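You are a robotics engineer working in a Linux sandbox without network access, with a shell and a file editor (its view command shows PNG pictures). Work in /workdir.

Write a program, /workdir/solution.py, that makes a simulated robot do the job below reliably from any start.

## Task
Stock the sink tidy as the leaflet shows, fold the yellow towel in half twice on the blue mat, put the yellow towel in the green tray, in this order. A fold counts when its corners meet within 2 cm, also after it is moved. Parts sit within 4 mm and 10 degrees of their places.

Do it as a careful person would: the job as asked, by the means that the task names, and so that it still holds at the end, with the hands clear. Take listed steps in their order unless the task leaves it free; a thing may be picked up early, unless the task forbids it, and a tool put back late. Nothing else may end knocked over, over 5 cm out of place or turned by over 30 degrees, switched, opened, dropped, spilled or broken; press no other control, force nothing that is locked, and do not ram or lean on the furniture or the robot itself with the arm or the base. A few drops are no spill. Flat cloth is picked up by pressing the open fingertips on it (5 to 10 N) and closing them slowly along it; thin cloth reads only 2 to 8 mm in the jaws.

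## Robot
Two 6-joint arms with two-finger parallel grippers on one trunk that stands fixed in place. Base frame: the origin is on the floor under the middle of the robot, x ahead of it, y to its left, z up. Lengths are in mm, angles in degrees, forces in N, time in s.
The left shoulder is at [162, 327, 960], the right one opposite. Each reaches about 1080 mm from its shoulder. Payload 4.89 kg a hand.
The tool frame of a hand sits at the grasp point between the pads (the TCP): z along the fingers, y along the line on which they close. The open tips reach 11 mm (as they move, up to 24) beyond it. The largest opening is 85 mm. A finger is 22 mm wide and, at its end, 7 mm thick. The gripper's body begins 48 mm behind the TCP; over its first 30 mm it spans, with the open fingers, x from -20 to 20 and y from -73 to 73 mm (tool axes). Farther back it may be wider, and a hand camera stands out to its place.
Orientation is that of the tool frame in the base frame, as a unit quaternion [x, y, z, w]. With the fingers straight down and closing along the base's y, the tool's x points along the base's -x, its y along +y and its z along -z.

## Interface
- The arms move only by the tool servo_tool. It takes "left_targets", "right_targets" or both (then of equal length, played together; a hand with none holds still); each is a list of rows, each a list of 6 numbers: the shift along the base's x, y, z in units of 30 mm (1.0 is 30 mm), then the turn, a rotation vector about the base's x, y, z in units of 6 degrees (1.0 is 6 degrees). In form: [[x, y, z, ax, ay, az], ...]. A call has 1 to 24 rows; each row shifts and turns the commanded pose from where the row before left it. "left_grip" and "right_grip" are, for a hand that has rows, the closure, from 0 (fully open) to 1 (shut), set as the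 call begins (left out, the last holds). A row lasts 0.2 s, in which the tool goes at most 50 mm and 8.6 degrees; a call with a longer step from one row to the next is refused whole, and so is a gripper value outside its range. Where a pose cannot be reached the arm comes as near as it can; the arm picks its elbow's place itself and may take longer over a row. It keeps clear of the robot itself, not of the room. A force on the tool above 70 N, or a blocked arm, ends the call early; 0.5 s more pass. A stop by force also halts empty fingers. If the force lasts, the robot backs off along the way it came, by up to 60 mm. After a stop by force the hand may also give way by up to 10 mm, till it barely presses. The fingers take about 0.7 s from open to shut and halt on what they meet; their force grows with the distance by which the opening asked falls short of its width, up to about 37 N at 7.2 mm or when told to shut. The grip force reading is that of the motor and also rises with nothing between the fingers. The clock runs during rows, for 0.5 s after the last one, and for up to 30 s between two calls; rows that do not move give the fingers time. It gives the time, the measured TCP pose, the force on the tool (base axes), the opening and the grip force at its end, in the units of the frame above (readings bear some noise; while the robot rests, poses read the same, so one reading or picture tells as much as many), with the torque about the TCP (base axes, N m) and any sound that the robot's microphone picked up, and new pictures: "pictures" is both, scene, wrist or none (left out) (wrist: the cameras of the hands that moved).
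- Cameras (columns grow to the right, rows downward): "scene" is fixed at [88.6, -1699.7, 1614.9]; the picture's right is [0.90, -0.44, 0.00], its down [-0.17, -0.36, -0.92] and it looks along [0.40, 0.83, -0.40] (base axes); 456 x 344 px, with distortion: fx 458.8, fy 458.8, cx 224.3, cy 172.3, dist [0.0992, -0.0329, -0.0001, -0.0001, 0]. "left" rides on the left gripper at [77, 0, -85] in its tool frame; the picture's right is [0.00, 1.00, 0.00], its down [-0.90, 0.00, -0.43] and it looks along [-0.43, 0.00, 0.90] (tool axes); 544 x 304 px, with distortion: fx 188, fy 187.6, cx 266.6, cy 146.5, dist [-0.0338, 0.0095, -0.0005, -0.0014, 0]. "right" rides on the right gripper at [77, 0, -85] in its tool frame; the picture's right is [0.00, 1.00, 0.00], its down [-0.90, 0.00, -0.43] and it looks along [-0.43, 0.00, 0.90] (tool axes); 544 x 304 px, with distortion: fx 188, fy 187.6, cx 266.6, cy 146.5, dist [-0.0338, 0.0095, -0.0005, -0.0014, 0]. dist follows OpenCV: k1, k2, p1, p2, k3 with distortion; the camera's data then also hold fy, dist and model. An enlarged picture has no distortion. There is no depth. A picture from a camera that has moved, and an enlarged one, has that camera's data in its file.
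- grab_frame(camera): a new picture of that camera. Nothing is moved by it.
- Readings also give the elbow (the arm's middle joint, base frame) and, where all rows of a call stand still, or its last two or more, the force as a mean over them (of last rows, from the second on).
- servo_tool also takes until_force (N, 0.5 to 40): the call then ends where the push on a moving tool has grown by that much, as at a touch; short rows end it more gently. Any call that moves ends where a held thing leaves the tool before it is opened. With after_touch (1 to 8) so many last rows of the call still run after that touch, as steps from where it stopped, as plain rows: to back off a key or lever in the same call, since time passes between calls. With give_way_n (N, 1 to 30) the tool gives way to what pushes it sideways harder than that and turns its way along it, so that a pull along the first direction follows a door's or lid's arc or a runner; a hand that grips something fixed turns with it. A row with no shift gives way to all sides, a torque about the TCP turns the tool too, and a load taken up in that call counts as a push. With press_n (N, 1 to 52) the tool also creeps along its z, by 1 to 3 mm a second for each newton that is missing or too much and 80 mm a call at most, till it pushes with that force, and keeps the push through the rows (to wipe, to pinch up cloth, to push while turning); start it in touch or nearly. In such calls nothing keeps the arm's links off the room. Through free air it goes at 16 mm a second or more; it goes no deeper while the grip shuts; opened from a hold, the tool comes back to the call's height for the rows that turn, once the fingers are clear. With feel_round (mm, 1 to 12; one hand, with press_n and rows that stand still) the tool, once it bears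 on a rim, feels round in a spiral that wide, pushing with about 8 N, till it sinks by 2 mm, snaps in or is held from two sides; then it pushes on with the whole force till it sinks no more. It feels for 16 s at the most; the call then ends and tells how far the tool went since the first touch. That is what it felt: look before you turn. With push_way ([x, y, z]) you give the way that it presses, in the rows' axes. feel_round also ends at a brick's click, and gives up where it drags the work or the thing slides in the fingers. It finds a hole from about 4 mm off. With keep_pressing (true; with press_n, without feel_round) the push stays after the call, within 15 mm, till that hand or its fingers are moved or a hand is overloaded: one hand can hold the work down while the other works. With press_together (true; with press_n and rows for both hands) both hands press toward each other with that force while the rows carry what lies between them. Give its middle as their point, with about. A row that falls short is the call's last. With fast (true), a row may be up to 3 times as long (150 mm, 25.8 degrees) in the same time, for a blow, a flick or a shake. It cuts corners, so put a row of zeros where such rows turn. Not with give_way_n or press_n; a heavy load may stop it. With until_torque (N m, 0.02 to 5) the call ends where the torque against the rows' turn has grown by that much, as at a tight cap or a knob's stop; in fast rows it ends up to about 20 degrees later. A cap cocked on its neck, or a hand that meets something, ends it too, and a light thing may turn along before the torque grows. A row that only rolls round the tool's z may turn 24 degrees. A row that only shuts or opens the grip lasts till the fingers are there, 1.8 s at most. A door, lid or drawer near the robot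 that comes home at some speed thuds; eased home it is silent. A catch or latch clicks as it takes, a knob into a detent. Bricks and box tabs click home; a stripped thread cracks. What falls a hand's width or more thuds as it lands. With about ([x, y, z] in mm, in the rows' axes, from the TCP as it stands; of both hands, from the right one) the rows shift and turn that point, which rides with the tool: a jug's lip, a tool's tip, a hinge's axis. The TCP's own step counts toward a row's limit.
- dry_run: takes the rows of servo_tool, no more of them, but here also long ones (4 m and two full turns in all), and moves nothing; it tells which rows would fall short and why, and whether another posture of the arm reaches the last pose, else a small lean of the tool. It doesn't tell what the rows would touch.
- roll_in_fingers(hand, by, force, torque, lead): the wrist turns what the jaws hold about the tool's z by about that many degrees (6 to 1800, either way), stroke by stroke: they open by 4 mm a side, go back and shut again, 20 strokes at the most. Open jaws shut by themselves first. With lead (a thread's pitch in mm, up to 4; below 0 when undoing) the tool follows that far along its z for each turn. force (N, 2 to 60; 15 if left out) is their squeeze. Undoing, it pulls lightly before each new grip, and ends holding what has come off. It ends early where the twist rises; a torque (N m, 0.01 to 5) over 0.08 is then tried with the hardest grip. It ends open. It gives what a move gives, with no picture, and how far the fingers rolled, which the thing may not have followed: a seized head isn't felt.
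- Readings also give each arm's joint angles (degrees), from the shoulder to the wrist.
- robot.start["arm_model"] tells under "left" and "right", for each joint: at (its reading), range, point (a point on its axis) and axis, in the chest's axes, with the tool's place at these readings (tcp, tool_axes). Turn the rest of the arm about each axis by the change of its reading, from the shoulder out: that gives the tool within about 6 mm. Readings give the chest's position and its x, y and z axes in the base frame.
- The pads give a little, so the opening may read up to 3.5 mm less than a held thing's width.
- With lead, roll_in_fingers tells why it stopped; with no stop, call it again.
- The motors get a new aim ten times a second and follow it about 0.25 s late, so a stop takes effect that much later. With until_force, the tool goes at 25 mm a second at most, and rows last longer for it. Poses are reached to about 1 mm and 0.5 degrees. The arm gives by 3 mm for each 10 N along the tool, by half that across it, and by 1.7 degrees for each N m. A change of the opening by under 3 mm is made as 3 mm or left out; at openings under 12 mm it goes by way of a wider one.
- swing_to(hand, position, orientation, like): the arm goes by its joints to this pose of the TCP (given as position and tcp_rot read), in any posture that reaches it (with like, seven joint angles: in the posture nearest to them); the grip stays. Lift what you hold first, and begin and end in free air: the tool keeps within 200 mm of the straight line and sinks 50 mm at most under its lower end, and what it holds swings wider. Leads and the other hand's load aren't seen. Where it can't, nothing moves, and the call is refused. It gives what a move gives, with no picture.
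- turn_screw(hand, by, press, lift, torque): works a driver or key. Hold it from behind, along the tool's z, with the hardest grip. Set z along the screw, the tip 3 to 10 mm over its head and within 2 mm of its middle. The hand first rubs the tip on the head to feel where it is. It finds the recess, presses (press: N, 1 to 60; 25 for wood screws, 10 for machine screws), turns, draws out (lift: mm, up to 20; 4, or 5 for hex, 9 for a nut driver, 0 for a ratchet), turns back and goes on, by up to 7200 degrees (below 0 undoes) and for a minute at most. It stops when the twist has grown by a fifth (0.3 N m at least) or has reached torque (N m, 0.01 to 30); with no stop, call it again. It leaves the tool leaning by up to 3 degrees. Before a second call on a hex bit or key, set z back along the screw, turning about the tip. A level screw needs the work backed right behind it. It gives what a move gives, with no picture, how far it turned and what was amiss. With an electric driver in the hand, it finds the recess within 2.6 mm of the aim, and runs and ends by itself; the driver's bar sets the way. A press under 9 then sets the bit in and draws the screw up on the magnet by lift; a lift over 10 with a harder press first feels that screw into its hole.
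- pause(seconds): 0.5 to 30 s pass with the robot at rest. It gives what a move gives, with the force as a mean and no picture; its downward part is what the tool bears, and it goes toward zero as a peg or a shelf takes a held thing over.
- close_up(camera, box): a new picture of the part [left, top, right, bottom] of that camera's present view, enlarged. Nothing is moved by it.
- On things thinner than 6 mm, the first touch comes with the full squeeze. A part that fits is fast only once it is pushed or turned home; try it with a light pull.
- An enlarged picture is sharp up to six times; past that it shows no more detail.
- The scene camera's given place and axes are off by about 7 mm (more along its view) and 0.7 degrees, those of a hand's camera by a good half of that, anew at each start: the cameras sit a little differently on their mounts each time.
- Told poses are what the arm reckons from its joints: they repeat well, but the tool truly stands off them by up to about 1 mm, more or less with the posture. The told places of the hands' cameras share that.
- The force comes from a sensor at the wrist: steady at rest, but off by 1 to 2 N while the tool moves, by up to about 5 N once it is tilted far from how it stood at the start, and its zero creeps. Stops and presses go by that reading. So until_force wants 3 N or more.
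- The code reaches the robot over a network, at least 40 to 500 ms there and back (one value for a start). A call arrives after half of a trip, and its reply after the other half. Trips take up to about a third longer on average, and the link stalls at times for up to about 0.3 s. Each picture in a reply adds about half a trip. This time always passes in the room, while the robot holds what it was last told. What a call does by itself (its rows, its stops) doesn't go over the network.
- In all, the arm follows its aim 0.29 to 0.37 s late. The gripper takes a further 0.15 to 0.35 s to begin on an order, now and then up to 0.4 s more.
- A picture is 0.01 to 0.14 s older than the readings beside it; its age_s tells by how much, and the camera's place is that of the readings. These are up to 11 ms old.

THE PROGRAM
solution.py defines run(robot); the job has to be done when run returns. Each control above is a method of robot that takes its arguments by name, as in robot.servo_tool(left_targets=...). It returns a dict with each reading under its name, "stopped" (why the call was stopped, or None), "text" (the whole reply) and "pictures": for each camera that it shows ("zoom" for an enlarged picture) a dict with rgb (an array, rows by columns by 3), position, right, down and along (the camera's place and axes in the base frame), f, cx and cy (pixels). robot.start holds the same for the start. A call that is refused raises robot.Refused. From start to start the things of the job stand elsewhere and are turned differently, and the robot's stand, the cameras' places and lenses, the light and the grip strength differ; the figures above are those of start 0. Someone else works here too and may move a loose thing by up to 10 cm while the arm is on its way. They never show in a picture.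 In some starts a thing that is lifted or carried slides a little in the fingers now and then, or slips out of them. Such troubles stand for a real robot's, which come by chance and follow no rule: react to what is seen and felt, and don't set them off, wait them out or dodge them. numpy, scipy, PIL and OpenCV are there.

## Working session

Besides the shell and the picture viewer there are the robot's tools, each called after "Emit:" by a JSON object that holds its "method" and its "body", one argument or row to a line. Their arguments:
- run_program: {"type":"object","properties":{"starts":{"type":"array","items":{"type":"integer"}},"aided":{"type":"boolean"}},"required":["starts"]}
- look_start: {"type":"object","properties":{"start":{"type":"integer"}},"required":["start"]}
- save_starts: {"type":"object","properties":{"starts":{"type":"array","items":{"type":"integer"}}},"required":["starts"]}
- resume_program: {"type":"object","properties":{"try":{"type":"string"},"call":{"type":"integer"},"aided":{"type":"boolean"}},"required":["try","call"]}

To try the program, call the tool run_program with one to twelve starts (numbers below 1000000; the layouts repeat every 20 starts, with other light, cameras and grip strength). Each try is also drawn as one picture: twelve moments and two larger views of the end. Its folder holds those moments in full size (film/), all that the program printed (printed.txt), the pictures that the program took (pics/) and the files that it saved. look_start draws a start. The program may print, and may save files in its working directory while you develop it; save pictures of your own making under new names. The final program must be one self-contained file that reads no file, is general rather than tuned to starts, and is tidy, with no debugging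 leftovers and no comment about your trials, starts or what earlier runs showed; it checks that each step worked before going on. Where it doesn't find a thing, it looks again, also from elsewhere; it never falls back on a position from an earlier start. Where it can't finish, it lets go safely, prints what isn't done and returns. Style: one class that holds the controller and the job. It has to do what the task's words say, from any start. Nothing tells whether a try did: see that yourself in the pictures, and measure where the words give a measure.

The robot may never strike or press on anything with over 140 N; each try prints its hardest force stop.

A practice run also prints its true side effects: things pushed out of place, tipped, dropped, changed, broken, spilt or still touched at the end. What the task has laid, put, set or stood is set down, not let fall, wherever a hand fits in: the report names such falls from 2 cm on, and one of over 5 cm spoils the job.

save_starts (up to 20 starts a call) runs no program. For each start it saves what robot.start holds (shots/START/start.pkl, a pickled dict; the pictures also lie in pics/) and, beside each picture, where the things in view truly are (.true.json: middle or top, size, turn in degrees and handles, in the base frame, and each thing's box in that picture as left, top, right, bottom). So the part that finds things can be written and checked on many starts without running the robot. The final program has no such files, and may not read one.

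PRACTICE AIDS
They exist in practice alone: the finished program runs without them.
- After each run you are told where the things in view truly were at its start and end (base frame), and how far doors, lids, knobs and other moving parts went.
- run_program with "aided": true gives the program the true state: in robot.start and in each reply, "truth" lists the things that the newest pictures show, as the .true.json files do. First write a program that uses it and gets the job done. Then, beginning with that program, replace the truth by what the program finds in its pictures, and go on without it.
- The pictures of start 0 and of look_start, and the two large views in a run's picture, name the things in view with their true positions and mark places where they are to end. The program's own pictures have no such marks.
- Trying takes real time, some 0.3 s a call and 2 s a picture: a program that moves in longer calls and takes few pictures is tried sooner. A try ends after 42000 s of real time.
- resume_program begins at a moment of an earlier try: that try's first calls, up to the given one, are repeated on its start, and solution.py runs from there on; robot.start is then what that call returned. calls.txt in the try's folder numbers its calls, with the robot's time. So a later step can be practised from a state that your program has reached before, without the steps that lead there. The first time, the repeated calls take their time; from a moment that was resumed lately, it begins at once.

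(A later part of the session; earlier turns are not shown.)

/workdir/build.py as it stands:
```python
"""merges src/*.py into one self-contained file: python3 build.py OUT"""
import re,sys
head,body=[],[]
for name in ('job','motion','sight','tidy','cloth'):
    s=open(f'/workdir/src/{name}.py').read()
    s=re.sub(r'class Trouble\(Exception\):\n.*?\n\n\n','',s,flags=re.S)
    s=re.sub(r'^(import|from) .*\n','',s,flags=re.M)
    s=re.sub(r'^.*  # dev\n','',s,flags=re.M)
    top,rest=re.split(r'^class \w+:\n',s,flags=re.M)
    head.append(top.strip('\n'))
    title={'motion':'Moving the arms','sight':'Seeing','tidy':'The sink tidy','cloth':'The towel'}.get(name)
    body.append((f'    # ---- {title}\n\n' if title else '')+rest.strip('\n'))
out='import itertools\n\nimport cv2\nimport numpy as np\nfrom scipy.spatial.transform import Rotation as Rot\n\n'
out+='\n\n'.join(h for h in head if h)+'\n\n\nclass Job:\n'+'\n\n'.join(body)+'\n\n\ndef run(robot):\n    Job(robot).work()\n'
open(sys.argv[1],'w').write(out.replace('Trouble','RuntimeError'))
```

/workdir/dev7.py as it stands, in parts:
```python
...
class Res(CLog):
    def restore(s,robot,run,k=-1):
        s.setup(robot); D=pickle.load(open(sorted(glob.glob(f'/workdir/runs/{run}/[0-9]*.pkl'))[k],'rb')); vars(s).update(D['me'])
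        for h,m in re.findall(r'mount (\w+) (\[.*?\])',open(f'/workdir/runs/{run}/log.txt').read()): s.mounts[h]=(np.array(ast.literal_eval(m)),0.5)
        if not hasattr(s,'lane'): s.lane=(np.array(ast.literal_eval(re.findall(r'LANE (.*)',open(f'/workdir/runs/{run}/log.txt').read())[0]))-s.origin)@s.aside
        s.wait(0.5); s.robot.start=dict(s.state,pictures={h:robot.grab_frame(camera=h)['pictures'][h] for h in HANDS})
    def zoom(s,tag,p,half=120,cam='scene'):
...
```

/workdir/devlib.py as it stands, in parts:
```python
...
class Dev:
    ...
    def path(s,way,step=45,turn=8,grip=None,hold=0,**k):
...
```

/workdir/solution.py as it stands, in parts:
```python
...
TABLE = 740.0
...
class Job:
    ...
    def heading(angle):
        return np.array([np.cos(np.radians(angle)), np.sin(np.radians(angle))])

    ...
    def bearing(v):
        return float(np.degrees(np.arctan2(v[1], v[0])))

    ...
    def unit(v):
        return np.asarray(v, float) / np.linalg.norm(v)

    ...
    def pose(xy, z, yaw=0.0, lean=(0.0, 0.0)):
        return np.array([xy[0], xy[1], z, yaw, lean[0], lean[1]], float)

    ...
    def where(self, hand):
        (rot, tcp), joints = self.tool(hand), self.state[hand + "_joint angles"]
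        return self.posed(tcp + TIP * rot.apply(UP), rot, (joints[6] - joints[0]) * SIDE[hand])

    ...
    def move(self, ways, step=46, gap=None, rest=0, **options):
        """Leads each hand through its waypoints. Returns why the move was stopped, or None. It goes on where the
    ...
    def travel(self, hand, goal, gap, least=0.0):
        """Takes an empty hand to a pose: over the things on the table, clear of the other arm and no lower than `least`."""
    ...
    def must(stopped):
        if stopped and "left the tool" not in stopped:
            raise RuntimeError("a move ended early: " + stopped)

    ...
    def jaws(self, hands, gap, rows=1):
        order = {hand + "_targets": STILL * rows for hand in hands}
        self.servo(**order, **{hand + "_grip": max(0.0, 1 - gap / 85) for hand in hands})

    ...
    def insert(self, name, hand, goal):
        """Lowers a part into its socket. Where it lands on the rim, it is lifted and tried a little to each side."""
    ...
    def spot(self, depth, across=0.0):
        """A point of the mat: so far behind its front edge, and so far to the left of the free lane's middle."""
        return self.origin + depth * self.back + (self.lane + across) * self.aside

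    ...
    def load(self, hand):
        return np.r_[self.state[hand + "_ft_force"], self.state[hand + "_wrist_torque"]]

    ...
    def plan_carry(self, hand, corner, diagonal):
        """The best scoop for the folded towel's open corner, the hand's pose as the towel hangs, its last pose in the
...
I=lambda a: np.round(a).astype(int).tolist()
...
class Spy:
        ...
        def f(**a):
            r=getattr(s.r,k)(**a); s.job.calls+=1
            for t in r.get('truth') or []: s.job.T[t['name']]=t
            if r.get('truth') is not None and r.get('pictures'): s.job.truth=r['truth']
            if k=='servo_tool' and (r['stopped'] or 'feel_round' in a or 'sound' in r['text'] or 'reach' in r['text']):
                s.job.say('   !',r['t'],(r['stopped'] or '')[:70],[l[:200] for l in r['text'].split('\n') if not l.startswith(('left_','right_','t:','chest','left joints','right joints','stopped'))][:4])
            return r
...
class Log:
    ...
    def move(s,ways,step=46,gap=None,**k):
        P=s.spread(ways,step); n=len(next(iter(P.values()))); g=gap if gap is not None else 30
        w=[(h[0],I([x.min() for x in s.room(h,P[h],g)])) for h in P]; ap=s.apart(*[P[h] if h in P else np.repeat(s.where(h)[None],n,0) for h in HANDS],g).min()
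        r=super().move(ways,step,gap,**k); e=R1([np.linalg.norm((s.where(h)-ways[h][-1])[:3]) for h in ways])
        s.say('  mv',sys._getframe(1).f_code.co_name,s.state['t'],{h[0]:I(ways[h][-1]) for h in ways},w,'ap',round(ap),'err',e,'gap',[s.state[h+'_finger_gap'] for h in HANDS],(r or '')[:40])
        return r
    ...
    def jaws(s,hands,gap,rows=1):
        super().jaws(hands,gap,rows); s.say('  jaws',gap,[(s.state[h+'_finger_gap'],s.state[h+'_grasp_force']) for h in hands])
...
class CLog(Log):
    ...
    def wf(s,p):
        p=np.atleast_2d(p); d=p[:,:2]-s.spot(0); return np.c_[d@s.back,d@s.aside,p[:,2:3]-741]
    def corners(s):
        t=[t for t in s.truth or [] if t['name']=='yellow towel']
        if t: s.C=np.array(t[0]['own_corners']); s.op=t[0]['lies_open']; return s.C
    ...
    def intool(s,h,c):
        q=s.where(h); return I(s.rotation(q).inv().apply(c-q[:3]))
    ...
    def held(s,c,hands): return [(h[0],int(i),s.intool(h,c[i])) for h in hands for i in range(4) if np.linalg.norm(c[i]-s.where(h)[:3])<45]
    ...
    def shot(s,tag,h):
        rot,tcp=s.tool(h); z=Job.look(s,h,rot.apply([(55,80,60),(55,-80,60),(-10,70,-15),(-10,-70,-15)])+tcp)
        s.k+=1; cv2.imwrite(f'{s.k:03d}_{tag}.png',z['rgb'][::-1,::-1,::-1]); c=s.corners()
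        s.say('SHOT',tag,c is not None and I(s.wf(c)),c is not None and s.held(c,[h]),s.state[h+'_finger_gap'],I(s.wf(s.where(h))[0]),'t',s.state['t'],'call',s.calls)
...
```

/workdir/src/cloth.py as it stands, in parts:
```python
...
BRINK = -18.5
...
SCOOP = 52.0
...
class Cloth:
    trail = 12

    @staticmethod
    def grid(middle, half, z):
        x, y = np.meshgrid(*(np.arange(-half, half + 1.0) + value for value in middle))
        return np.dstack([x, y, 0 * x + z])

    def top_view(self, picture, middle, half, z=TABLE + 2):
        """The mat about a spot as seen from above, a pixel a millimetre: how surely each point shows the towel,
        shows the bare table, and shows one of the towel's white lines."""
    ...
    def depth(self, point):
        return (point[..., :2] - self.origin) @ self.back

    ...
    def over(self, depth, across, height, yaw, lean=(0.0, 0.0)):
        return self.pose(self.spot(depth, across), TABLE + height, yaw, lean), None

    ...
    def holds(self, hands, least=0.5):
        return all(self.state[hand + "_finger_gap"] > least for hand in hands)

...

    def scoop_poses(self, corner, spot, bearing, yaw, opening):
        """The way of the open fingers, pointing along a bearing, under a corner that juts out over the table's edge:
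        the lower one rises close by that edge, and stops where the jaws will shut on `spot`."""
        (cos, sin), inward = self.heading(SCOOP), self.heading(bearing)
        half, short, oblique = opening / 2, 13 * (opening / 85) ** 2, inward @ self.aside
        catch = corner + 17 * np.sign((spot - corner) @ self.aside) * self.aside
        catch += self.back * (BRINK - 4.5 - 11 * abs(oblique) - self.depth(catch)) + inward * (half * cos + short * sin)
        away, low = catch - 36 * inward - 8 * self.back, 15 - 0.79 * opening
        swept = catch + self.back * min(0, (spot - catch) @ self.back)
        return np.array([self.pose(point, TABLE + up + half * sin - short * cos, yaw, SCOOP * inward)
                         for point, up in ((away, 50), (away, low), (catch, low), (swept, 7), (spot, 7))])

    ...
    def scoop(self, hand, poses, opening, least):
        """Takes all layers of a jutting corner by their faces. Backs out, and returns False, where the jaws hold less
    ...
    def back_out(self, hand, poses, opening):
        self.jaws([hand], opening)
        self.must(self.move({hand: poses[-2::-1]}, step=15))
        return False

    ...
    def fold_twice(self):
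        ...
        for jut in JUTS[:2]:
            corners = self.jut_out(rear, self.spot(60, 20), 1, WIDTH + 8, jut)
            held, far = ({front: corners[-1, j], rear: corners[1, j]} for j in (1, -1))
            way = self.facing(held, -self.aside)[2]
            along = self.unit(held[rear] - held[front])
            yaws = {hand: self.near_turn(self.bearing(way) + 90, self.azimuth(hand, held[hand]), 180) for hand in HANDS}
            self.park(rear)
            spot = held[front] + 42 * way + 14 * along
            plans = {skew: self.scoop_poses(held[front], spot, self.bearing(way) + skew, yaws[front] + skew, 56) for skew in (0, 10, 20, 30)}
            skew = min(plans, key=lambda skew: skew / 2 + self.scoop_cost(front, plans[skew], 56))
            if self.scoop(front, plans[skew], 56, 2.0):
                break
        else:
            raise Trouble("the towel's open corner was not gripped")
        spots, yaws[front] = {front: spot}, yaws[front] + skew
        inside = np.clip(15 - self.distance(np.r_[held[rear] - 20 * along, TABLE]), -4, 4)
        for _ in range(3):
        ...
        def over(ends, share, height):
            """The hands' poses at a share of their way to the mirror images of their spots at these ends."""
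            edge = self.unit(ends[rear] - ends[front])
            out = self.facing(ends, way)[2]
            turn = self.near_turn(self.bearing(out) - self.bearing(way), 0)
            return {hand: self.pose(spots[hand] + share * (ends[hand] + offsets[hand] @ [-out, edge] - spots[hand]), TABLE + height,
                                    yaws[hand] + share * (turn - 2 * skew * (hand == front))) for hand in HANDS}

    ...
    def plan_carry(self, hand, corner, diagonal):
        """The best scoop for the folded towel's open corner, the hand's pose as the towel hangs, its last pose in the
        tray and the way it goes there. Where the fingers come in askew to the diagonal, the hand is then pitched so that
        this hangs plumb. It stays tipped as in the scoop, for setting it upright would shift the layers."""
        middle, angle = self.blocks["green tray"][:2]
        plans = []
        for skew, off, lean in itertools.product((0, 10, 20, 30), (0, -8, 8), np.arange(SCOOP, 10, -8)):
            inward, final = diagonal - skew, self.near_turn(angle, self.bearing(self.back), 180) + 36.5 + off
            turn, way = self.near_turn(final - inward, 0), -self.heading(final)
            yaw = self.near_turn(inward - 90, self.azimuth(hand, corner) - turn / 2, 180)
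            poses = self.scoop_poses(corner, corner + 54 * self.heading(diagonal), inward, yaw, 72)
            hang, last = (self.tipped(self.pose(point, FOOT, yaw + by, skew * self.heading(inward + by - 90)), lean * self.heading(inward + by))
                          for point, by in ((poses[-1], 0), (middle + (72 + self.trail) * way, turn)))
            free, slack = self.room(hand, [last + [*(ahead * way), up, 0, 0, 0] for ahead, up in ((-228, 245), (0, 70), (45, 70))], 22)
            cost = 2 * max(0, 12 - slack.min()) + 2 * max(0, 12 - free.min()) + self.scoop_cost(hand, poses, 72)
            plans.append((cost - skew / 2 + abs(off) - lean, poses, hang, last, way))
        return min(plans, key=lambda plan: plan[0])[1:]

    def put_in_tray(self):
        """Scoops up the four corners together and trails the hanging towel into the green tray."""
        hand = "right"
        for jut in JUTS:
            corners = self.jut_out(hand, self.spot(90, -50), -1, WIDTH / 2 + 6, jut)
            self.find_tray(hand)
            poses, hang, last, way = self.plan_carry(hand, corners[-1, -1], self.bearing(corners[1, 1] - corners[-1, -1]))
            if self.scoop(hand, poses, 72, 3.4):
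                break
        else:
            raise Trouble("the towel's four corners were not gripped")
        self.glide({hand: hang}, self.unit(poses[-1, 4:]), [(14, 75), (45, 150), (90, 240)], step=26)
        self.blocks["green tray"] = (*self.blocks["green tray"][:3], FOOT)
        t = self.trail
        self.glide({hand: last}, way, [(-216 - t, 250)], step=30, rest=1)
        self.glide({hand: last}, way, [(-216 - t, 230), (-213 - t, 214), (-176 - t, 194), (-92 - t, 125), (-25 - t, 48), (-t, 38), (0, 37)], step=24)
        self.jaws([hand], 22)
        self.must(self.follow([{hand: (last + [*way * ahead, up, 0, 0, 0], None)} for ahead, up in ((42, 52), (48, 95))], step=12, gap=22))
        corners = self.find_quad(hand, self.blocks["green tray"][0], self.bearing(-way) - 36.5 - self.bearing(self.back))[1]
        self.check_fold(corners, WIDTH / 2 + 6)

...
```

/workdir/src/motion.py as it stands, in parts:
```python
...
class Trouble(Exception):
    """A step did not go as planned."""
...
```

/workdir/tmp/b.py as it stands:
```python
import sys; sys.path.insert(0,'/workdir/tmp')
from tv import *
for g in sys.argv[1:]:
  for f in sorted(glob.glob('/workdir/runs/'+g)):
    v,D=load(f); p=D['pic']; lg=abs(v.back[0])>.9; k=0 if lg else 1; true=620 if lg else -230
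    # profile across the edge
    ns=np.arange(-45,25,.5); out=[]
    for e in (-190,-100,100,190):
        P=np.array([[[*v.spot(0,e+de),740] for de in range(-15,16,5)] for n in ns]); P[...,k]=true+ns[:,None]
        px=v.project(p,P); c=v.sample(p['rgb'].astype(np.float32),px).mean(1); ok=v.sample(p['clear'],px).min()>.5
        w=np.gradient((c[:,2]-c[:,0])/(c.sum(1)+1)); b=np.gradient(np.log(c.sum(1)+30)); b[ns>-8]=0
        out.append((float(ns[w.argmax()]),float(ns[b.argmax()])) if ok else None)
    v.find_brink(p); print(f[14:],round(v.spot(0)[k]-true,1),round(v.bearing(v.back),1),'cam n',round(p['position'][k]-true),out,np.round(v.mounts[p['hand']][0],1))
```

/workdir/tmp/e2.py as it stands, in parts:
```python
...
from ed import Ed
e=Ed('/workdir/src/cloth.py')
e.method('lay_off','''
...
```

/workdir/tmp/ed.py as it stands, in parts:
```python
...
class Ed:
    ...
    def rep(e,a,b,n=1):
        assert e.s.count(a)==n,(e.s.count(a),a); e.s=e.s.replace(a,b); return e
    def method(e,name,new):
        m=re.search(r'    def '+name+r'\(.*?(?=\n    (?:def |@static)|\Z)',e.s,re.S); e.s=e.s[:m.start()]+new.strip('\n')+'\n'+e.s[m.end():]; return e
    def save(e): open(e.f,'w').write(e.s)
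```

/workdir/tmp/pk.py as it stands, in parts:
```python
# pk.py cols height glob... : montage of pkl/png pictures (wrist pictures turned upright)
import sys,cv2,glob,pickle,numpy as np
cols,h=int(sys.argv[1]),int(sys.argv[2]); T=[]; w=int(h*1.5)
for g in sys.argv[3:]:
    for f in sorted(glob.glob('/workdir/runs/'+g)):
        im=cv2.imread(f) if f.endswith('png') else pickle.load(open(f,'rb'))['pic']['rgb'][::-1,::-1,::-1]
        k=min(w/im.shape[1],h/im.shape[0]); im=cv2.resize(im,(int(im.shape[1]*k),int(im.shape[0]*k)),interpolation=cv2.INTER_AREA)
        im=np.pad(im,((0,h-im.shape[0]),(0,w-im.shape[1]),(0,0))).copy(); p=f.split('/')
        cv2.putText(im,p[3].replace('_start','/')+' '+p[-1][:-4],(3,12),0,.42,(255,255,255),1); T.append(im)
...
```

```bash
cd /workdir; sed -n '178,190p' runs/071_start455/calls.txt | cut -c1-200; grep -n -B14 'SHOT miss' runs/071_start455/log.txt | cut -c1-220;  grep -n -B14 'SHOT miss' runs/071_start453/log.txt | cut -c1-220; grep -n -B10 'SHOT miss' runs/071_start441/log.txt | cut -c1-220; cat dev5.py
```

```text
178 321.5 s close_up
179 322.4 s close_up
180 324.9 s servo_tool
181 325.0 s close_up
182 326.0 s grab_frame
183 329.9 s servo_tool
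184 333.2 s servo_tool
185 335.9 s servo_tool
186 338.5 s servo_tool
187 341.2 s servo_tool
188 341.4 s close_up
189 343.2 s servo_tool
190 347.0 s servo_tool
248- pic 045_calibrater call 178
249-   mount right [-3.5, -0.1, -1.8, -0.1] 0.52 0.4
250- pic 046_find_quadr call 179
251-SHEET find_quad [[-36, -141, 5], [-32, -135, -4], [-36, -139, -4], [-31, -143, 6]] 0.26 d12,d03 6 5 spread 13 t 321.4 call 179
252-QUAD jut_out [[143, 36, 3], [166, -112, 4], [-50, 8, 6], [-35, -144, 4]]
253-  mv travel 324.9 {'r': [884, -277, 1020, -90, 0, 0]} [('r', [188, 22])] ap 380 err [0.3] gap [27.6, 85.2] 
254- pic 047_calibrater call 181
255-   mount right [-3.7, -0.7, -1.9, -0.3] 0.52 0.52
256- pic 048_find_trayr call 182
257-TRAY [([-2, 16], -1.7, [278, 213]), ([0, 2], 0.3, [273, 208])]
258-  mv travel 333.2 {'r': [579, -164, 813, 105, 50, 14]} [('r', [61, 22])] ap 412 err [0.5] gap [27.6, 72.4] 
259-  mv scoop 335.9 {'r': [622, -155, 721, 105, 50, 14]} [('r', [-22, 243])] ap 420 err [1.5] gap [27.6, 72.4] 
260-  mv scoop 338.5 {'r': [624, -141, 770, 105, 50, 14]} [('r', [-22, 243])] ap 418 err [0.5] gap [27.6, 72.4] 
261-  jaws 0 [(2.8, 36.9)]
262:SHOT miss [[45, -85, 16], [-6, -110, 36], [-2, -107, 34], [15, -101, 22]] [('r', 1, [2, 1, -13]), ('r', 2, [1, 0, -8]), ('r', 3, [-1, -2, 13])] 2.8 [4, -105, 29] t 341.2 call 188
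257-   press 325.4 
258-  mv shove 325.4 {'r': [729, -206, 738, -90, -6, 0]} [('r', [48, 161])] ap 437 err [2.1] gap [27.6, 70.8] 
259-  mv shove 326.9 {'r': [733, -206, 808, -90, -6, 0]} [('r', [47, 182])] ap 435 err [1.5] gap [27.6, 70.0] 
260-  mv travel 328.8 {'r': [669, -170, 1000, -90, 0, 0]} [('r', [83, 181])] ap 394 err [0.5] gap [27.6, 84.8] 
261- pic 043_find_quadr call 189
262-SHEET find_quad [[-43, -137, -11], [-39, -128, -24], [-41, -132, -24], [-42, -138, -10]] 0.24 d12,d03 4 2 spread 17 t 328.8 call 189
263-QUAD jut_out [[131, 37, 1], [151, -112, 5], [-45, 13, 10], [-30, -138, 8]]
264-  mv travel 331.2 {'r': [806, -395, 1020, -90, 0, 0]} [('r', [249, 104])] ap 394 err [0.6] gap [27.6, 84.8] 
265- pic 044_find_trayr call 191
266-TRAY [([5, -1], -0.5, [278, 216]), ([0, -1], -0.3, [277, 211])]
267-  mv travel 334.4 {'r': [581, -260, 813, -75, 50, 13]} [('r', [61, 105])] ap 436 err [0.7] gap [27.6, 72.0] 
268-  mv scoop 337.1 {'r': [623, -251, 721, -75, 50, 13]} [('r', [-22, 307])] ap 456 err [0.5] gap [27.6, 72.0] 
269-  mv scoop 339.5 {'r': [610, -237, 770, -75, 50, 13]} [('r', [-22, 301])] ap 454 err [0.4] gap [27.6, 72.0] 
270-  jaws 0 [(2.4, 25.0)]
271:SHOT miss [[22, -69, 20], [-19, -95, 33], [-16, -93, 31], [-1, -92, 32]] [('r', 1, [8, 0, -8]), ('r', 2, [10, 0, -4]), ('r', 3, [7, 10, 7])] 2.4 [-11, -102, 28] t 341.6 call 196
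249- pic 045_find_quadr call 185
250-SHEET find_quad [[-38, -132, 7], [-34, -135, -2], [-39, -139, -1], [-38, -135, 7]] 0.27 d12,d03 6 3 spread 11 t 368.5 call 185
251-QUAD jut_out [[164, 16, 4], [163, -137, 7], [-47, 15, 6], [-42, -137, 5]]
252-  mv travel 371.3 {'r': [807, -484, 1020, 90, 0, 0]} [('r', [247, 101])] ap 418 err [0.9] gap [0.0, 84.8] 
253- pic 046_find_trayr call 187
254-TRAY [([2, 1], 0.5, [277, 211]), ([-1, -1], 0.4, [275, 209])]
255-  mv travel 377.8 {'r': [581, -279, 813, -84, 52, 6]} [('r', [61, 102])] ap 446 err [0.5] gap [0.0, 72.0] 
256-  mv scoop 380.7 {'r': [625, -275, 721, -84, 52, 6]} [('r', [-22, 280])] ap 455 err [0.5] gap [0.0, 72.0] 
257-  mv scoop 383.4 {'r': [624, -264, 770, -84, 52, 6]} [('r', [-22, 275])] ap 454 err [0.6] gap [0.0, 72.0] 
258-  jaws 0 [(3.2, 38.6)]
259:SHOT miss [[12, -122, 53], [-6, -126, 37], [-6, -130, 38], [11, -118, 25]] [('r', 0, [-20, 23, -10]), ('r', 1, [-22, -1, -15]), ('r', 2, [-26, 0, -16]), ('r', 3, [-16, 1, 7])] 3.2 [3, -102, 29] t 385.9 call 192
"""logging harness: uses truth only for printing"""
import sys; sys.path[:0]=['/workdir','/workdir/src']
from tidy import *
import pickle,traceback
I=lambda a: np.round(a).astype(int).tolist()
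R1=lambda a: np.round(a,1).tolist()
NM=dict(zip(PARTS,('small dish soap bottle','wooden palm brush','black sink stopper','blue scouring block','pink soap bar')))
class Spy:
    def __init__(s,robot,job): s.r=robot; s.job=job; s.start=robot.start; s.Refused=robot.Refused
    def __getattr__(s,k):
        def f(**a):
            r=getattr(s.r,k)(**a); s.job.calls+=1
            for t in r.get('truth') or []: s.job.T[t['name']]=t
            if r.get('truth') is not None and r.get('pictures'): s.job.truth=r['truth']
            if k=='servo_tool' and (r['stopped'] or 'feel_round' in a or 'sound' in r['text'] or 'reach' in r['text']):
                s.job.say('   !',r['t'],(r['stopped'] or '')[:70],[l[:200] for l in r['text'].split('\n') if not l.startswith(('left_','right_','t:','chest','left joints','right joints','stopped'))][:4])
            return r
        return f
class Log:
    def setup(s,robot):
        s.calls=0; s.T={}; s.k=0; s.truth=None; s.log=open('log.txt','w'); s.robot=Spy(robot,s); s.state=dict(robot.start); s.blocks={}; s.parts={}; s.homes={}; s.mounts={h:(np.zeros(4),-1) for h in HANDS}; s.gains={}
    def say(s,*a): print(*a,file=s.log,flush=True)
    def look(s,hand,points=None,raw=False):
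        p=super().look(hand,points,raw); s.k+=1; who=sys._getframe(1).f_code.co_name
        f=sys._getframe(1)
        while who in('close_look','look_down','find_outlines','<listcomp>','find_tip','sight_ends','find_end','lies_at','<dictcomp>'): f=f.f_back; who=f.f_code.co_name
        name=f'{s.k:03d}_{who}{hand[0]}'; p['name']=name
        pickle.dump({'pic':p,'state':{k:v for k,v in s.state.items() if k not in('pictures','arm_model')},'truth':s.truth,'me':{k:v for k,v in vars(s).items() if k in('near','back','aside','origin','blocks','tidy','parts','lane','gains','mounts')}},open(name+'.pkl','wb'))
        s.say(' pic',name,'call',s.calls); return p
    def move(s,ways,step=46,gap=None,**k):
        P=s.spread(ways,step); n=len(next(iter(P.values()))); g=gap if gap is not None else 30
        w=[(h[0],I([x.min() for x in s.room(h,P[h],g)])) for h in P]; ap=s.apart(*[P[h] if h in P else np.repeat(s.where(h)[None],n,0) for h in HANDS],g).min()
        r=super().move(ways,step,gap,**k); e=R1([np.linalg.norm((s.where(h)-ways[h][-1])[:3]) for h in ways])
        s.say('  mv',sys._getframe(1).f_code.co_name,s.state['t'],{h[0]:I(ways[h][-1]) for h in ways},w,'ap',round(ap),'err',e,'gap',[s.state[h+'_finger_gap'] for h in HANDS],(r or '')[:40])
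        return r
    def err(s,name,place,add=0):
        t=s.T.get(name)
        if t is None or place is None: return place if place is None else I(place)
        d=place[:2]-t['centre'][:2]; a=s.heading(s.T['white sink tidy']['yaw']+90) if 'white sink tidy' in s.T else np.array([1,0])
        return R1([d@a,d@[-a[1],a[0]],(place[2]-t['yaw']-90+90)%180-90])
    def find_upright(s,picture,name,near,reach,foot=FOOT):
        r=super().find_upright(picture,name,near,reach,foot); s.say('   part',name,s.err(NM[name],r[1]),'merit',round(float(r[0]),2)); return r
    def find_lying(s,picture,name,near,reach):
        r=super().find_lying(picture,name,near,reach); t=s.T.get(NM[name],{}); s.say('   lying',name,s.err(NM[name],r[1]),I(r[1]),'merit',round(float(r[0]),2),'tilt',t.get('tilt'),t.get('foot_top_z')); return r
    def find_tidy(s,*a):
        r=super().find_tidy(*a); s.say('   tidy',s.err('white sink tidy',r),'score',round(float(s.ct),2)); return r
    def see_socket(s,name,picture):
        try: super().see_socket(name,picture)
        finally:
            t=s.T.get('white sink tidy'); a=s.heading(t['yaw']+90); d=s.socket(name)[:2]-t['centre'][:2]
            s.say('   socket',name,R1([d@a-PARTS[name][5],d@[-a[1],a[0]],(s.tidy[2]-t['yaw'])%180-90]),round(float(s.ct),2))
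    def survey(s):
        super().survey(); s.say('survey back',np.round(s.back,3),'origin',I(s.origin),{k:(I(v[0]),round(v[1]),I(v[2])) for k,v in s.blocks.items() if isinstance(k,str)},'')
    def take(s,name,hand):
        r=super().take(name,hand); s.say('TOOK',name,r,s.state[hand+'_finger_gap'],s.state[hand+'_grasp_force']); return r
    def jaws(s,hands,gap,rows=1):
        super().jaws(hands,gap,rows); s.say('  jaws',gap,[(s.state[h+'_finger_gap'],s.state[h+'_grasp_force']) for h in hands])
    def bias(s):
        s.nb=getattr(s,'nb',0)+1; b=3*s.heading(s.nb*100); s.say('BIAS',R1(b)); return np.r_[b,0,0,0,0]
    def seated(s,name,hand):
        r=super().seated(name,hand); t=s.T.get(NM[name]); w=s.T.get('white sink tidy')
        if t and w:
            a=s.heading(w['yaw']+90); d=np.array(t['centre'][:2])-w['centre'][:2]; s.say('SEATED',name,r,R1([d@a-PARTS[name][5],d@[-a[1],a[0]]]),t['foot_top_z'],t['tilt'],'t',s.state['t'])
        return r
    def snap(s,*a):
        r=super().snap(*a); s.ct=r[1]; return r
    def calibrate(s,hand):
        super().calibrate(hand); s.say('   mount',hand,R1(s.mounts[hand][0]),round(float(s.mounts[hand][1]),2),round(float(s.ct),2))
```

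```bash
cd /workdir; cp solution.py tmp/solution_071.py; cat > tmp/exp_sc.py <<'E'
import sys; sys.path.insert(0,'/workdir')
from dev7 import *
import json
class Job(Res,Motion,Sight,Tidy,Cloth): pass
def run(robot):
    V=json.load(open('/workdir/tmp/var.json')); j=Job(); hand='right'
    fs=sorted(glob.glob(f'/workdir/runs/{V["run"]}/[0-9]*.pkl')); j.restore(robot,V['run'],[i for i,f in enumerate(fs) if int(f.split('/')[-1][:3])<=V['pic']][-1])
    corner,far=j.spot(*V['corner']),j.spot(*V['far']); diagonal=j.bearing(far-corner)
    poses,hang,last,way=j.plan_carry(hand,corner,diagonal); opening=72
    if 'code' in V:
        G=dict(globals(),**locals()); exec(V['code'],G); poses,opening=G['poses'],G['opening']
    print(I(poses)); at=[*corner+20*j.heading(diagonal),755]
    def snap(tag):
        if V.get('zoom'): j.zoom(tag,at,90); j.shot(tag+'w',hand)
    j.travel(hand,poses[0],opening,TABLE+70)
    if V.get('zoom'):
        j.move({hand:poses[1:2]},step=15); snap('low'); j.move({hand:poses[2:3]},step=15); snap('catch')
        for k in (1,2,3): j.move({hand:[poses[2]+(poses[3]-poses[2])*k/3]},step=9); snap('rise')
        j.move({hand:poses[4:]},step=9,rest=1); snap('spot')
    else:
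        j.move({hand:poses[1:3]},step=15); j.move({hand:poses[3:]},step=9,rest=1)
    j.jaws([hand],0,rows=3); j.shot('end',hand); c=j.corners(); print('gap',j.state[hand+'_finger_gap'],I(j.wf(c)),j.intool(hand,c))
E
echo '{"run":"071_start455","pic":48,"corner":[-35,-144],"far":[143,36],"zoom":1}' > tmp/var.json
cp tmp/exp_sc.py solution.py
```

```text
(no output)
```

Emit:
{"method": "resume_program", "body": {
  "try": "071_start455",
  "call": 182,
  "aided": true
}}

```text
start 455: the program ran to its end; ended at 348 s after 26 calls; force stops 0; side effects: kit towel is still touched; picture: runs/072_start455/film.png
truly, at the start (base frame, mm): white sink tidy middle [804.0, 208.0, 762.0], turned -97.0 degrees; small dish soap bottle middle [941.0, 284.0, 808.0], turned -97.0 degrees; wooden palm brush middle [864.0, 294.0, 775.0], turned 83.0 degrees; black sink stopper middle [790.0, 303.0, 760.0], turned 83.0 degrees; blue scouring block middle [729.0, 310.0, 765.0], turned -97.0 degrees; pink soap bar middle [674.0, 317.0, 764.0], turned -97.0 degrees; yellow towel middle [837.0, -77.0, 760.0], its own corners [[784.0, -5.0, 743.0], [948.0, 5.0, 742.0], [917.0, -87.0, 762.0], [742.0, -161.0, 741.0]], 25% lying open; linen tray top [882.0, -304.0, 744.0], turned -114.0 degrees; small brown tray middle [809.0, 258.0, 746.0], turned -97.0 degrees
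truly, at the end (base frame, mm): white sink tidy middle [805.0, 208.0, 762.0], turned -97.0 degrees; small dish soap bottle middle [914.0, 194.0, 815.0], turned -97.0 degrees; wooden palm brush middle [851.0, 202.0, 782.0], turned 83.0 degrees; black sink stopper middle [793.0, 210.0, 767.0], turned 83.0 degrees; blue scouring block middle [740.0, 216.0, 772.0], turned -97.0 degrees; pink soap bar middle [690.0, 222.0, 771.0], turned -97.0 degrees; yellow towel middle [674.0, -88.0, 747.0], its own corners [[664.0, -111.0, 756.0], [617.0, -146.0, 775.0], [620.0, -145.0, 773.0], [652.0, -131.0, 784.0]], 24% lying open; blue mat top [860.0, -65.0, 740.0], turned -90.0 degrees; linen tray top [886.0, -320.0, 744.0], turned -112.0 degrees; green tray middle [886.0, -320.0, 754.0], turned -112.0 degrees
truly, parts that move: brown pizza box left lid wing turns from 90 (shut) to 0 (open) degrees: 0 at the start, 0 to 0 on the way, 0 at the end; brown pizza box lid flap turns from 90 (shut) to 0 (open) degrees: 0 at the start, 0 to 0 on the way, 0 at the end; brown pizza box lid turns from 90 (shut) to 0 (open) degrees: 0 at the start, 0 to 0 on the way, 0 at the end; brown pizza box left back ear turns from 90 (shut) to 0 (open) degrees: 0 at the start, 0 to 0 on the way, 0 at the end; brown pizza box back wall turns from 90 (shut) to 0 (open) degrees: -0 at the start, -0 to -0 on the way, -0 at the end; brown pizza box left side turns from 90 (shut) to 0 (open) degrees: 0 at the start, 0 to 0 on the way, 0 at the end; brown pizza box left front ear turns from 90 (shut) to 0 (open) degrees: 0 at the start, 0 to 0 on the way, 0 at the end; brown pizza box front wall turns from 90 (shut) to 0 (open) degrees: -0 at the start, -0 to -0 on the way, -0 at the end
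[[579, -166, 813, 105, 50, 14], [579, -166, 721, 105, 50, 14], [622, -156, 721, 105, 50, 14], [622, -156, 770, 105, 50, 14], [623, -143, 770, 105, 50, 14]]
low [[-36, -141, 5], [-32, -135, -4], [-36, -139, -4], [-31, -143, 6]] 336.7 6
catch [[-36, -141, 5], [-32, -135, -4], [-36, -139, -4], [-31, -143, 6]] 338.7 9
rise [[-36, -141, 5], [-32, -135, -4], [-36, -139, -4], [-31, -143, 6]] 340.3 12
rise [[-36, -141, 9], [-33, -135, -1], [-37, -139, 1], [-30, -143, 8]] 341.9 15
rise [[-32, -136, 27], [-31, -131, 16], [-34, -134, 22], [-27, -139, 25]] 343.5 18
spot [[-26, -119, 41], [-32, -116, 21], [-33, -119, 31], [-21, -123, 37]] 345.3 21
gap 2.0 [[44, -74, 14], [-3, -109, 34], [0, -108, 32], [32, -94, 43]] [[-19, -18, 48], [2, 0, -7], [2, 0, -4], [-3, -30, 17]]
```

```bash
cd /workdir; cp tmp/solution_071.py solution.py; grep SHOT runs/072_start455/log.txt | cut -c1-250; ls runs/072_start455; python3 tmp/pk.py 5 260 '072_start455/0*.png'
```

```text
SHOT loww [[-36, -141, 5], [-32, -135, -4], [-36, -139, -4], [-31, -143, 6]] [('r', 0, [13, -20, -15]), ('r', 1, [8, -17, -5]), ('r', 2, [11, -14, -9]), ('r', 3, [16, -24, -12])] 72.4 [-40, -129, -20] t 336.7 call 7
SHOT catchw [[-36, -141, 5], [-32, -135, -4], [-36, -139, -4], [-31, -143, 6]] [('r', 1, [7, 10, -39])] 72.4 [2, -118, -20] t 338.7 call 10
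SHOT risew [[-36, -141, 5], [-32, -135, -4], [-36, -139, -4], [-31, -143, 6]] [('r', 0, [10, 19, -39]), ('r', 1, [6, 23, -29]), ('r', 2, [8, 26, -33]), ('r', 3, [14, 15, -36])] 72.4 [2, -120, -5] t 340.3 call 13
SHOT risew [[-36, -141, 9], [-33, -135, -1], [-37, -139, 1], [-30, -143, 8]] [('r', 0, [11, 29, -32]), ('r', 1, [6, 34, -22]), ('r', 3, [14, 26, -27])] 72.4 [3, -119, 12] t 341.9 call 16
SHOT risew [[-32, -136, 27], [-31, -131, 16], [-34, -134, 22], [-27, -139, 24]] [('r', 0, [7, 24, -29]), ('r', 1, [2, 32, -20]), ('r', 2, [5, 29, -27]), ('r', 3, [11, 24, -24])] 72.4 [3, -119, 29] t 343.5 call 19
SHOT spotw [[-26, -120, 41], [-32, -116, 21], [-33, -119, 31], [-22, -124, 37]] [('r', 0, [7, 10, -32]), ('r', 1, [1, 29, -23]), ('r', 2, [4, 22, -31]), ('r', 3, [12, 11, -27])] 72.4 [2, -105, 29] t 345.3 call 22
SHOT end [[44, -74, 14], [-3, -109, 34], [0, -108, 32], [32, -94, 43]] [('r', 1, [2, 0, -7]), ('r', 2, [2, 0, -4]), ('r', 3, [-3, -30, 17])] 2.0 [2, -105, 29] t 348.1 call 24
001_low.png
002_loww.png
003_catch.png
004_catchw.png
005_rise.png
006_risew.png
007_rise.png
008_risew.png
009_rise.png
010_risew.png
011_spot.png
012_spotw.png
013_end.png
calls.txt
film
film.png
log.txt
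pics
printed.txt
solution.py
```

View /workdir/tmp/m.png

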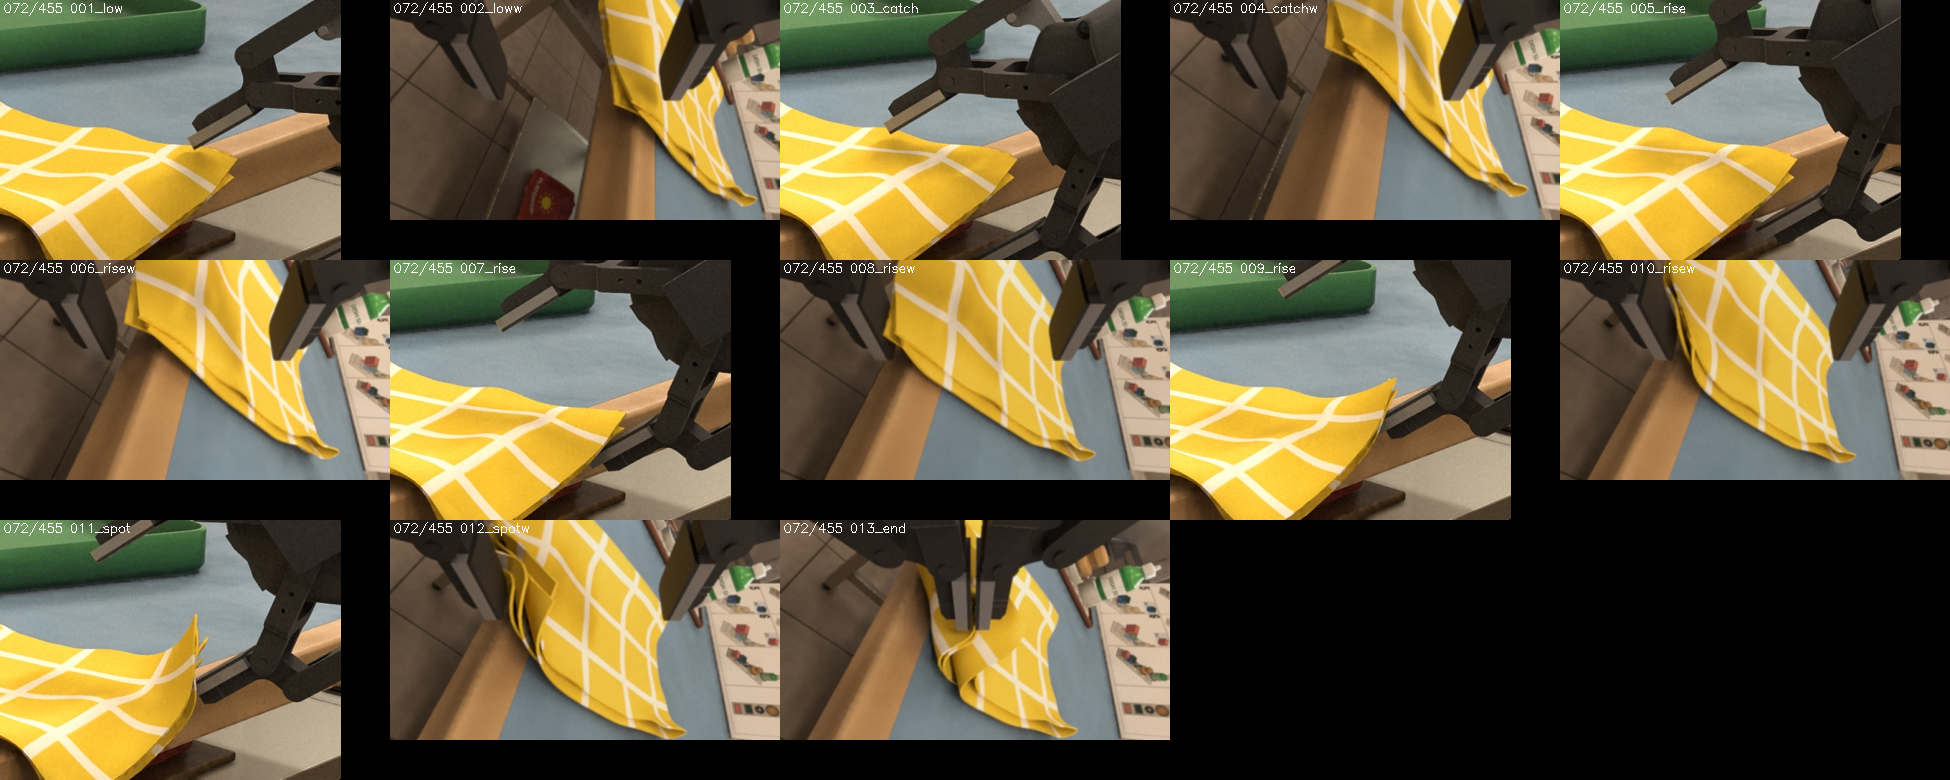

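```bash
cd /workdir; cp src/cloth.py tmp/cloth_N8.py; cat tmp/ed.py; cat > tmp/e1.py <<'E'
import sys; sys.path.insert(0,'tmp')
from ed import Ed
e=Ed('src/cloth.py')
e.method('scoop_poses','''    def scoop_poses(self, spot, bearing, yaw, opening):
        """The way of the open fingers, pointing along a bearing, under a corner that juts out over the table's edge:
        the lower one rises close by that edge, and stops where the jaws would shut on `spot`."""
        (cos, sin), inward = self.heading(SCOOP), self.heading(bearing)
        half, short = opening / 2, 13 * (opening / 85) ** 2
        lead = self.depth(spot - inward * (half * cos + short * sin)) - BRINK + 4.5 + 11 * abs(inward @ self.aside)
        catch, swept = spot - lead * self.back, spot - max(lead, 0) * self.back
        away, low = catch - 36 * inward - 8 * self.back, 15 - 0.79 * opening
        return np.array([self.pose(point, TABLE + up + half * sin - short * cos, yaw, SCOOP * inward)
                         for point, up in ((away, 50), (away, low), (catch, low), (swept, 7), (spot, 7))])
''')
e.rep("self.scoop_poses(held[front], spot,","self.scoop_poses(spot,")
e.rep("self.scoop_poses(corner, corner + 54","self.scoop_poses(corner + 54")
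e.method('scoop','''    def scoop(self, hand, poses, opening, least, ease=0):
        """Takes all layers of a jutting corner by their faces. The hand may ease back as the jaws shut, so that the lower
        finger does not push the corner over. Backs out, and returns False, where the jaws hold less than they should."""
        self.travel(hand, poses[0], opening, TABLE + 70)
        self.must(self.move({hand: poses[1:3]}, step=15))
        self.must(self.move({hand: poses[3:]}, step=9, rest=1))
        for share in (0, 0.5, 1) if ease else (0,):
            q = poses[-1] - share * ease * np.r_[self.unit(poses[-1, 4:]), self.sink, 0, 0, 0]
            self.must(self.move({hand: [q]}, gap=opening * 2 / 3 * (1 - share) * bool(ease), step=5, rest=2))
        return self.holds([hand], least) or self.back_out(hand, poses, opening)
''')
e.rep("self.scoop(hand, poses, 72, 3.4)","self.scoop(hand, poses, 72, 3.4, self.ease)")
e.rep("    trail = 12\n","    trail, ease, sink = 12, 0, 0\n")
e.save()
E
python3 tmp/e1.py; cat > tmp/exp_sc.py <<'E'
import sys; sys.path.insert(0,'/workdir')
from dev7 import *
import json
V=json.load(open('/workdir/tmp/var.json'))
class Job(Res,Motion,Sight,Tidy,Cloth):
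    first=True
    def jut_out(s,*a):
        if not s.first: raise Trouble('missed')
        s.first=False; return {(-1,-1):s.spot(*V['corner']),(1,1):s.spot(*V['far'])}
    def find_tray(s,h): pass
    def jaws(s,*a,**k): super().jaws(*a,**k)
    def shot(s,tag,h):
        super().shot(tag,h); c=s.corners(); print(tag,'gap',s.state[h+'_finger_gap'],I(s.wf(c)),s.intool(h,c)); s.zoom(tag,s.where(h)[:3],90)
def run(robot):
    j=Job(); fs=sorted(glob.glob(f'/workdir/runs/{V["run"]}/[0-9]*.pkl')); j.restore(robot,V['run'],[i for i,f in enumerate(fs) if int(f.split('/')[-1][:3])<=V['pic']][-1])
    vars(j).update(V['set'])
    try: j.put_in_tray()
    except Trouble as e: print(e)
    c=j.corners(); print(I(j.wf(c)),'spread',round(max(np.linalg.norm(a-b) for a in c for b in c)))
E
echo '{"run":"071_start455","pic":48,"corner":[-35,-144],"far":[143,36],"set":{"ease":0}}' > tmp/var.json
cp tmp/exp_sc.py solution.py; python3 build.py tmp/b.py && python3 -c "import ast;ast.parse(open('tmp/b.py').read())"
```

```text
import re
class Ed:
    def __init__(e,f): e.f=f; e.s=open(f).read()
    def rep(e,a,b,n=1):
        assert e.s.count(a)==n,(e.s.count(a),a); e.s=e.s.replace(a,b); return e
    def method(e,name,new):
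        m=re.search(r'    def '+name+r'\(.*?(?=\n    (?:def |@static)|\Z)',e.s,re.S); e.s=e.s[:m.start()]+new.strip('\n')+'\n'+e.s[m.end():]; return e
    def save(e): open(e.f,'w').write(e.s)
```

Emit:
{"method": "resume_program", "body": {
  "try": "071_start455",
  "call": 182,
  "aided": true
}}

```text
start 455: the program ran to its end; ended at 365 s after 23 calls; force stops 0; side effects: none; picture: runs/073_start455/film.png
truly, at the start (base frame, mm): white sink tidy middle [804.0, 208.0, 762.0], turned -97.0 degrees; small dish soap bottle middle [941.0, 284.0, 808.0], turned -97.0 degrees; wooden palm brush middle [864.0, 294.0, 775.0], turned 83.0 degrees; black sink stopper middle [790.0, 303.0, 760.0], turned 83.0 degrees; blue scouring block middle [729.0, 310.0, 765.0], turned -97.0 degrees; pink soap bar middle [674.0, 317.0, 764.0], turned -97.0 degrees; yellow towel middle [837.0, -77.0, 760.0], its own corners [[784.0, -5.0, 743.0], [948.0, 5.0, 742.0], [917.0, -87.0, 762.0], [742.0, -161.0, 741.0]], 25% lying open; linen tray top [882.0, -304.0, 744.0], turned -114.0 degrees; small brown tray middle [809.0, 258.0, 746.0], turned -97.0 degrees
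truly, at the end (base frame, mm): white sink tidy middle [805.0, 208.0, 762.0], turned -97.0 degrees; small dish soap bottle middle [914.0, 194.0, 815.0], turned -97.0 degrees; wooden palm brush middle [851.0, 202.0, 782.0], turned 83.0 degrees; black sink stopper middle [793.0, 210.0, 767.0], turned 83.0 degrees; blue scouring block middle [740.0, 216.0, 772.0], turned -97.0 degrees; pink soap bar middle [690.0, 222.0, 771.0], turned -97.0 degrees; yellow towel middle [881.0, -313.0, 748.0], its own corners [[766.0, -333.0, 753.0], [762.0, -335.0, 745.0], [762.0, -334.0, 747.0], [766.0, -341.0, 754.0]], 27% lying open; blue mat top [860.0, -65.0, 740.0], turned -90.0 degrees; linen tray top [886.0, -320.0, 744.0], turned -112.0 degrees; green tray middle [886.0, -320.0, 754.0], turned -112.0 degrees; pizza box leaflet middle [1219.0, -270.0, 873.0], turned -90.0 degrees
truly, parts that move: brown pizza box left front ear turns from 90 (shut) to 0 (open) degrees: 0 at the start, 0 to 0 on the way, 0 at the end; brown pizza box left side turns from 90 (shut) to 0 (open) degrees: 0 at the start, 0 to 0 on the way, 0 at the end
scoop gap 4.0 [[-11, -127, 45], [-10, -124, 41], [-10, -127, 42], [-7, -132, 42]] [[18, -1, -25], [15, 1, -21], [18, 1, -22], [23, 0, -21]]
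scoop [[-11, -127, 45], [-10, -124, 41], [-10, -127, 42], [-7, -132, 42]] 341.6 9
[[146, -296, 12], [142, -298, 4], [142, -297, 6], [146, -304, 13]] spread 12
```

```bash
cd /workdir; echo '{"run":"071_start455","pic":48,"corner":[-35,-144],"far":[143,36],"set":{"ease":18}}' > tmp/var.json
```

```text
(no output)
```

Emit:
{"method": "resume_program", "body": {
  "try": "071_start455",
  "call": 182,
  "aided": true
}}

```text
start 455: the program ran to its end; ended at 367 s after 25 calls; force stops 0; side effects: none; picture: runs/074_start455/film.png
truly, at the start (base frame, mm): white sink tidy middle [804.0, 208.0, 762.0], turned -97.0 degrees; small dish soap bottle middle [941.0, 284.0, 808.0], turned -97.0 degrees; wooden palm brush middle [864.0, 294.0, 775.0], turned 83.0 degrees; black sink stopper middle [790.0, 303.0, 760.0], turned 83.0 degrees; blue scouring block middle [729.0, 310.0, 765.0], turned -97.0 degrees; pink soap bar middle [674.0, 317.0, 764.0], turned -97.0 degrees; yellow towel middle [837.0, -77.0, 760.0], its own corners [[784.0, -5.0, 743.0], [948.0, 5.0, 742.0], [917.0, -87.0, 762.0], [742.0, -161.0, 741.0]], 25% lying open; linen tray top [882.0, -304.0, 744.0], turned -114.0 degrees; small brown tray middle [809.0, 258.0, 746.0], turned -97.0 degrees
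truly, at the end (base frame, mm): white sink tidy middle [805.0, 208.0, 762.0], turned -97.0 degrees; small dish soap bottle middle [914.0, 194.0, 815.0], turned -97.0 degrees; wooden palm brush middle [851.0, 202.0, 782.0], turned 83.0 degrees; black sink stopper middle [793.0, 210.0, 767.0], turned 83.0 degrees; blue scouring block middle [740.0, 216.0, 772.0], turned -97.0 degrees; pink soap bar middle [690.0, 222.0, 771.0], turned -97.0 degrees; yellow towel middle [885.0, -314.0, 748.0], its own corners [[767.0, -331.0, 754.0], [767.0, -333.0, 745.0], [765.0, -333.0, 747.0], [767.0, -338.0, 755.0]], 27% lying open; blue mat top [860.0, -65.0, 740.0], turned -90.0 degrees; linen tray top [886.0, -320.0, 744.0], turned -112.0 degrees; green tray middle [886.0, -320.0, 754.0], turned -112.0 degrees; pizza box leaflet middle [1219.0, -270.0, 873.0], turned -90.0 degrees
truly, parts that move: brown pizza box left front ear turns from 90 (shut) to 0 (open) degrees: 0 at the start, 0 to 0 on the way, 0 at the end; brown pizza box left side turns from 90 (shut) to 0 (open) degrees: 0 at the start, 0 to 0 on the way, 0 at the end
scoop gap 4.0 [[-30, -132, 47], [-26, -128, 39], [-30, -131, 43], [-25, -136, 43]] [[16, -2, -27], [13, 1, -19], [15, 1, -25], [21, -1, -22]]
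scoop [[-30, -132, 47], [-26, -128, 39], [-30, -131, 43], [-25, -136, 43]] 344.1 11
[[147, -294, 13], [147, -296, 4], [145, -296, 6], [147, -301, 14]] spread 11
```

```bash
cd /workdir; python3 tmp/pk.py 4 300 '07[34]_start455/0*.png'
```

```text
(no output)
```

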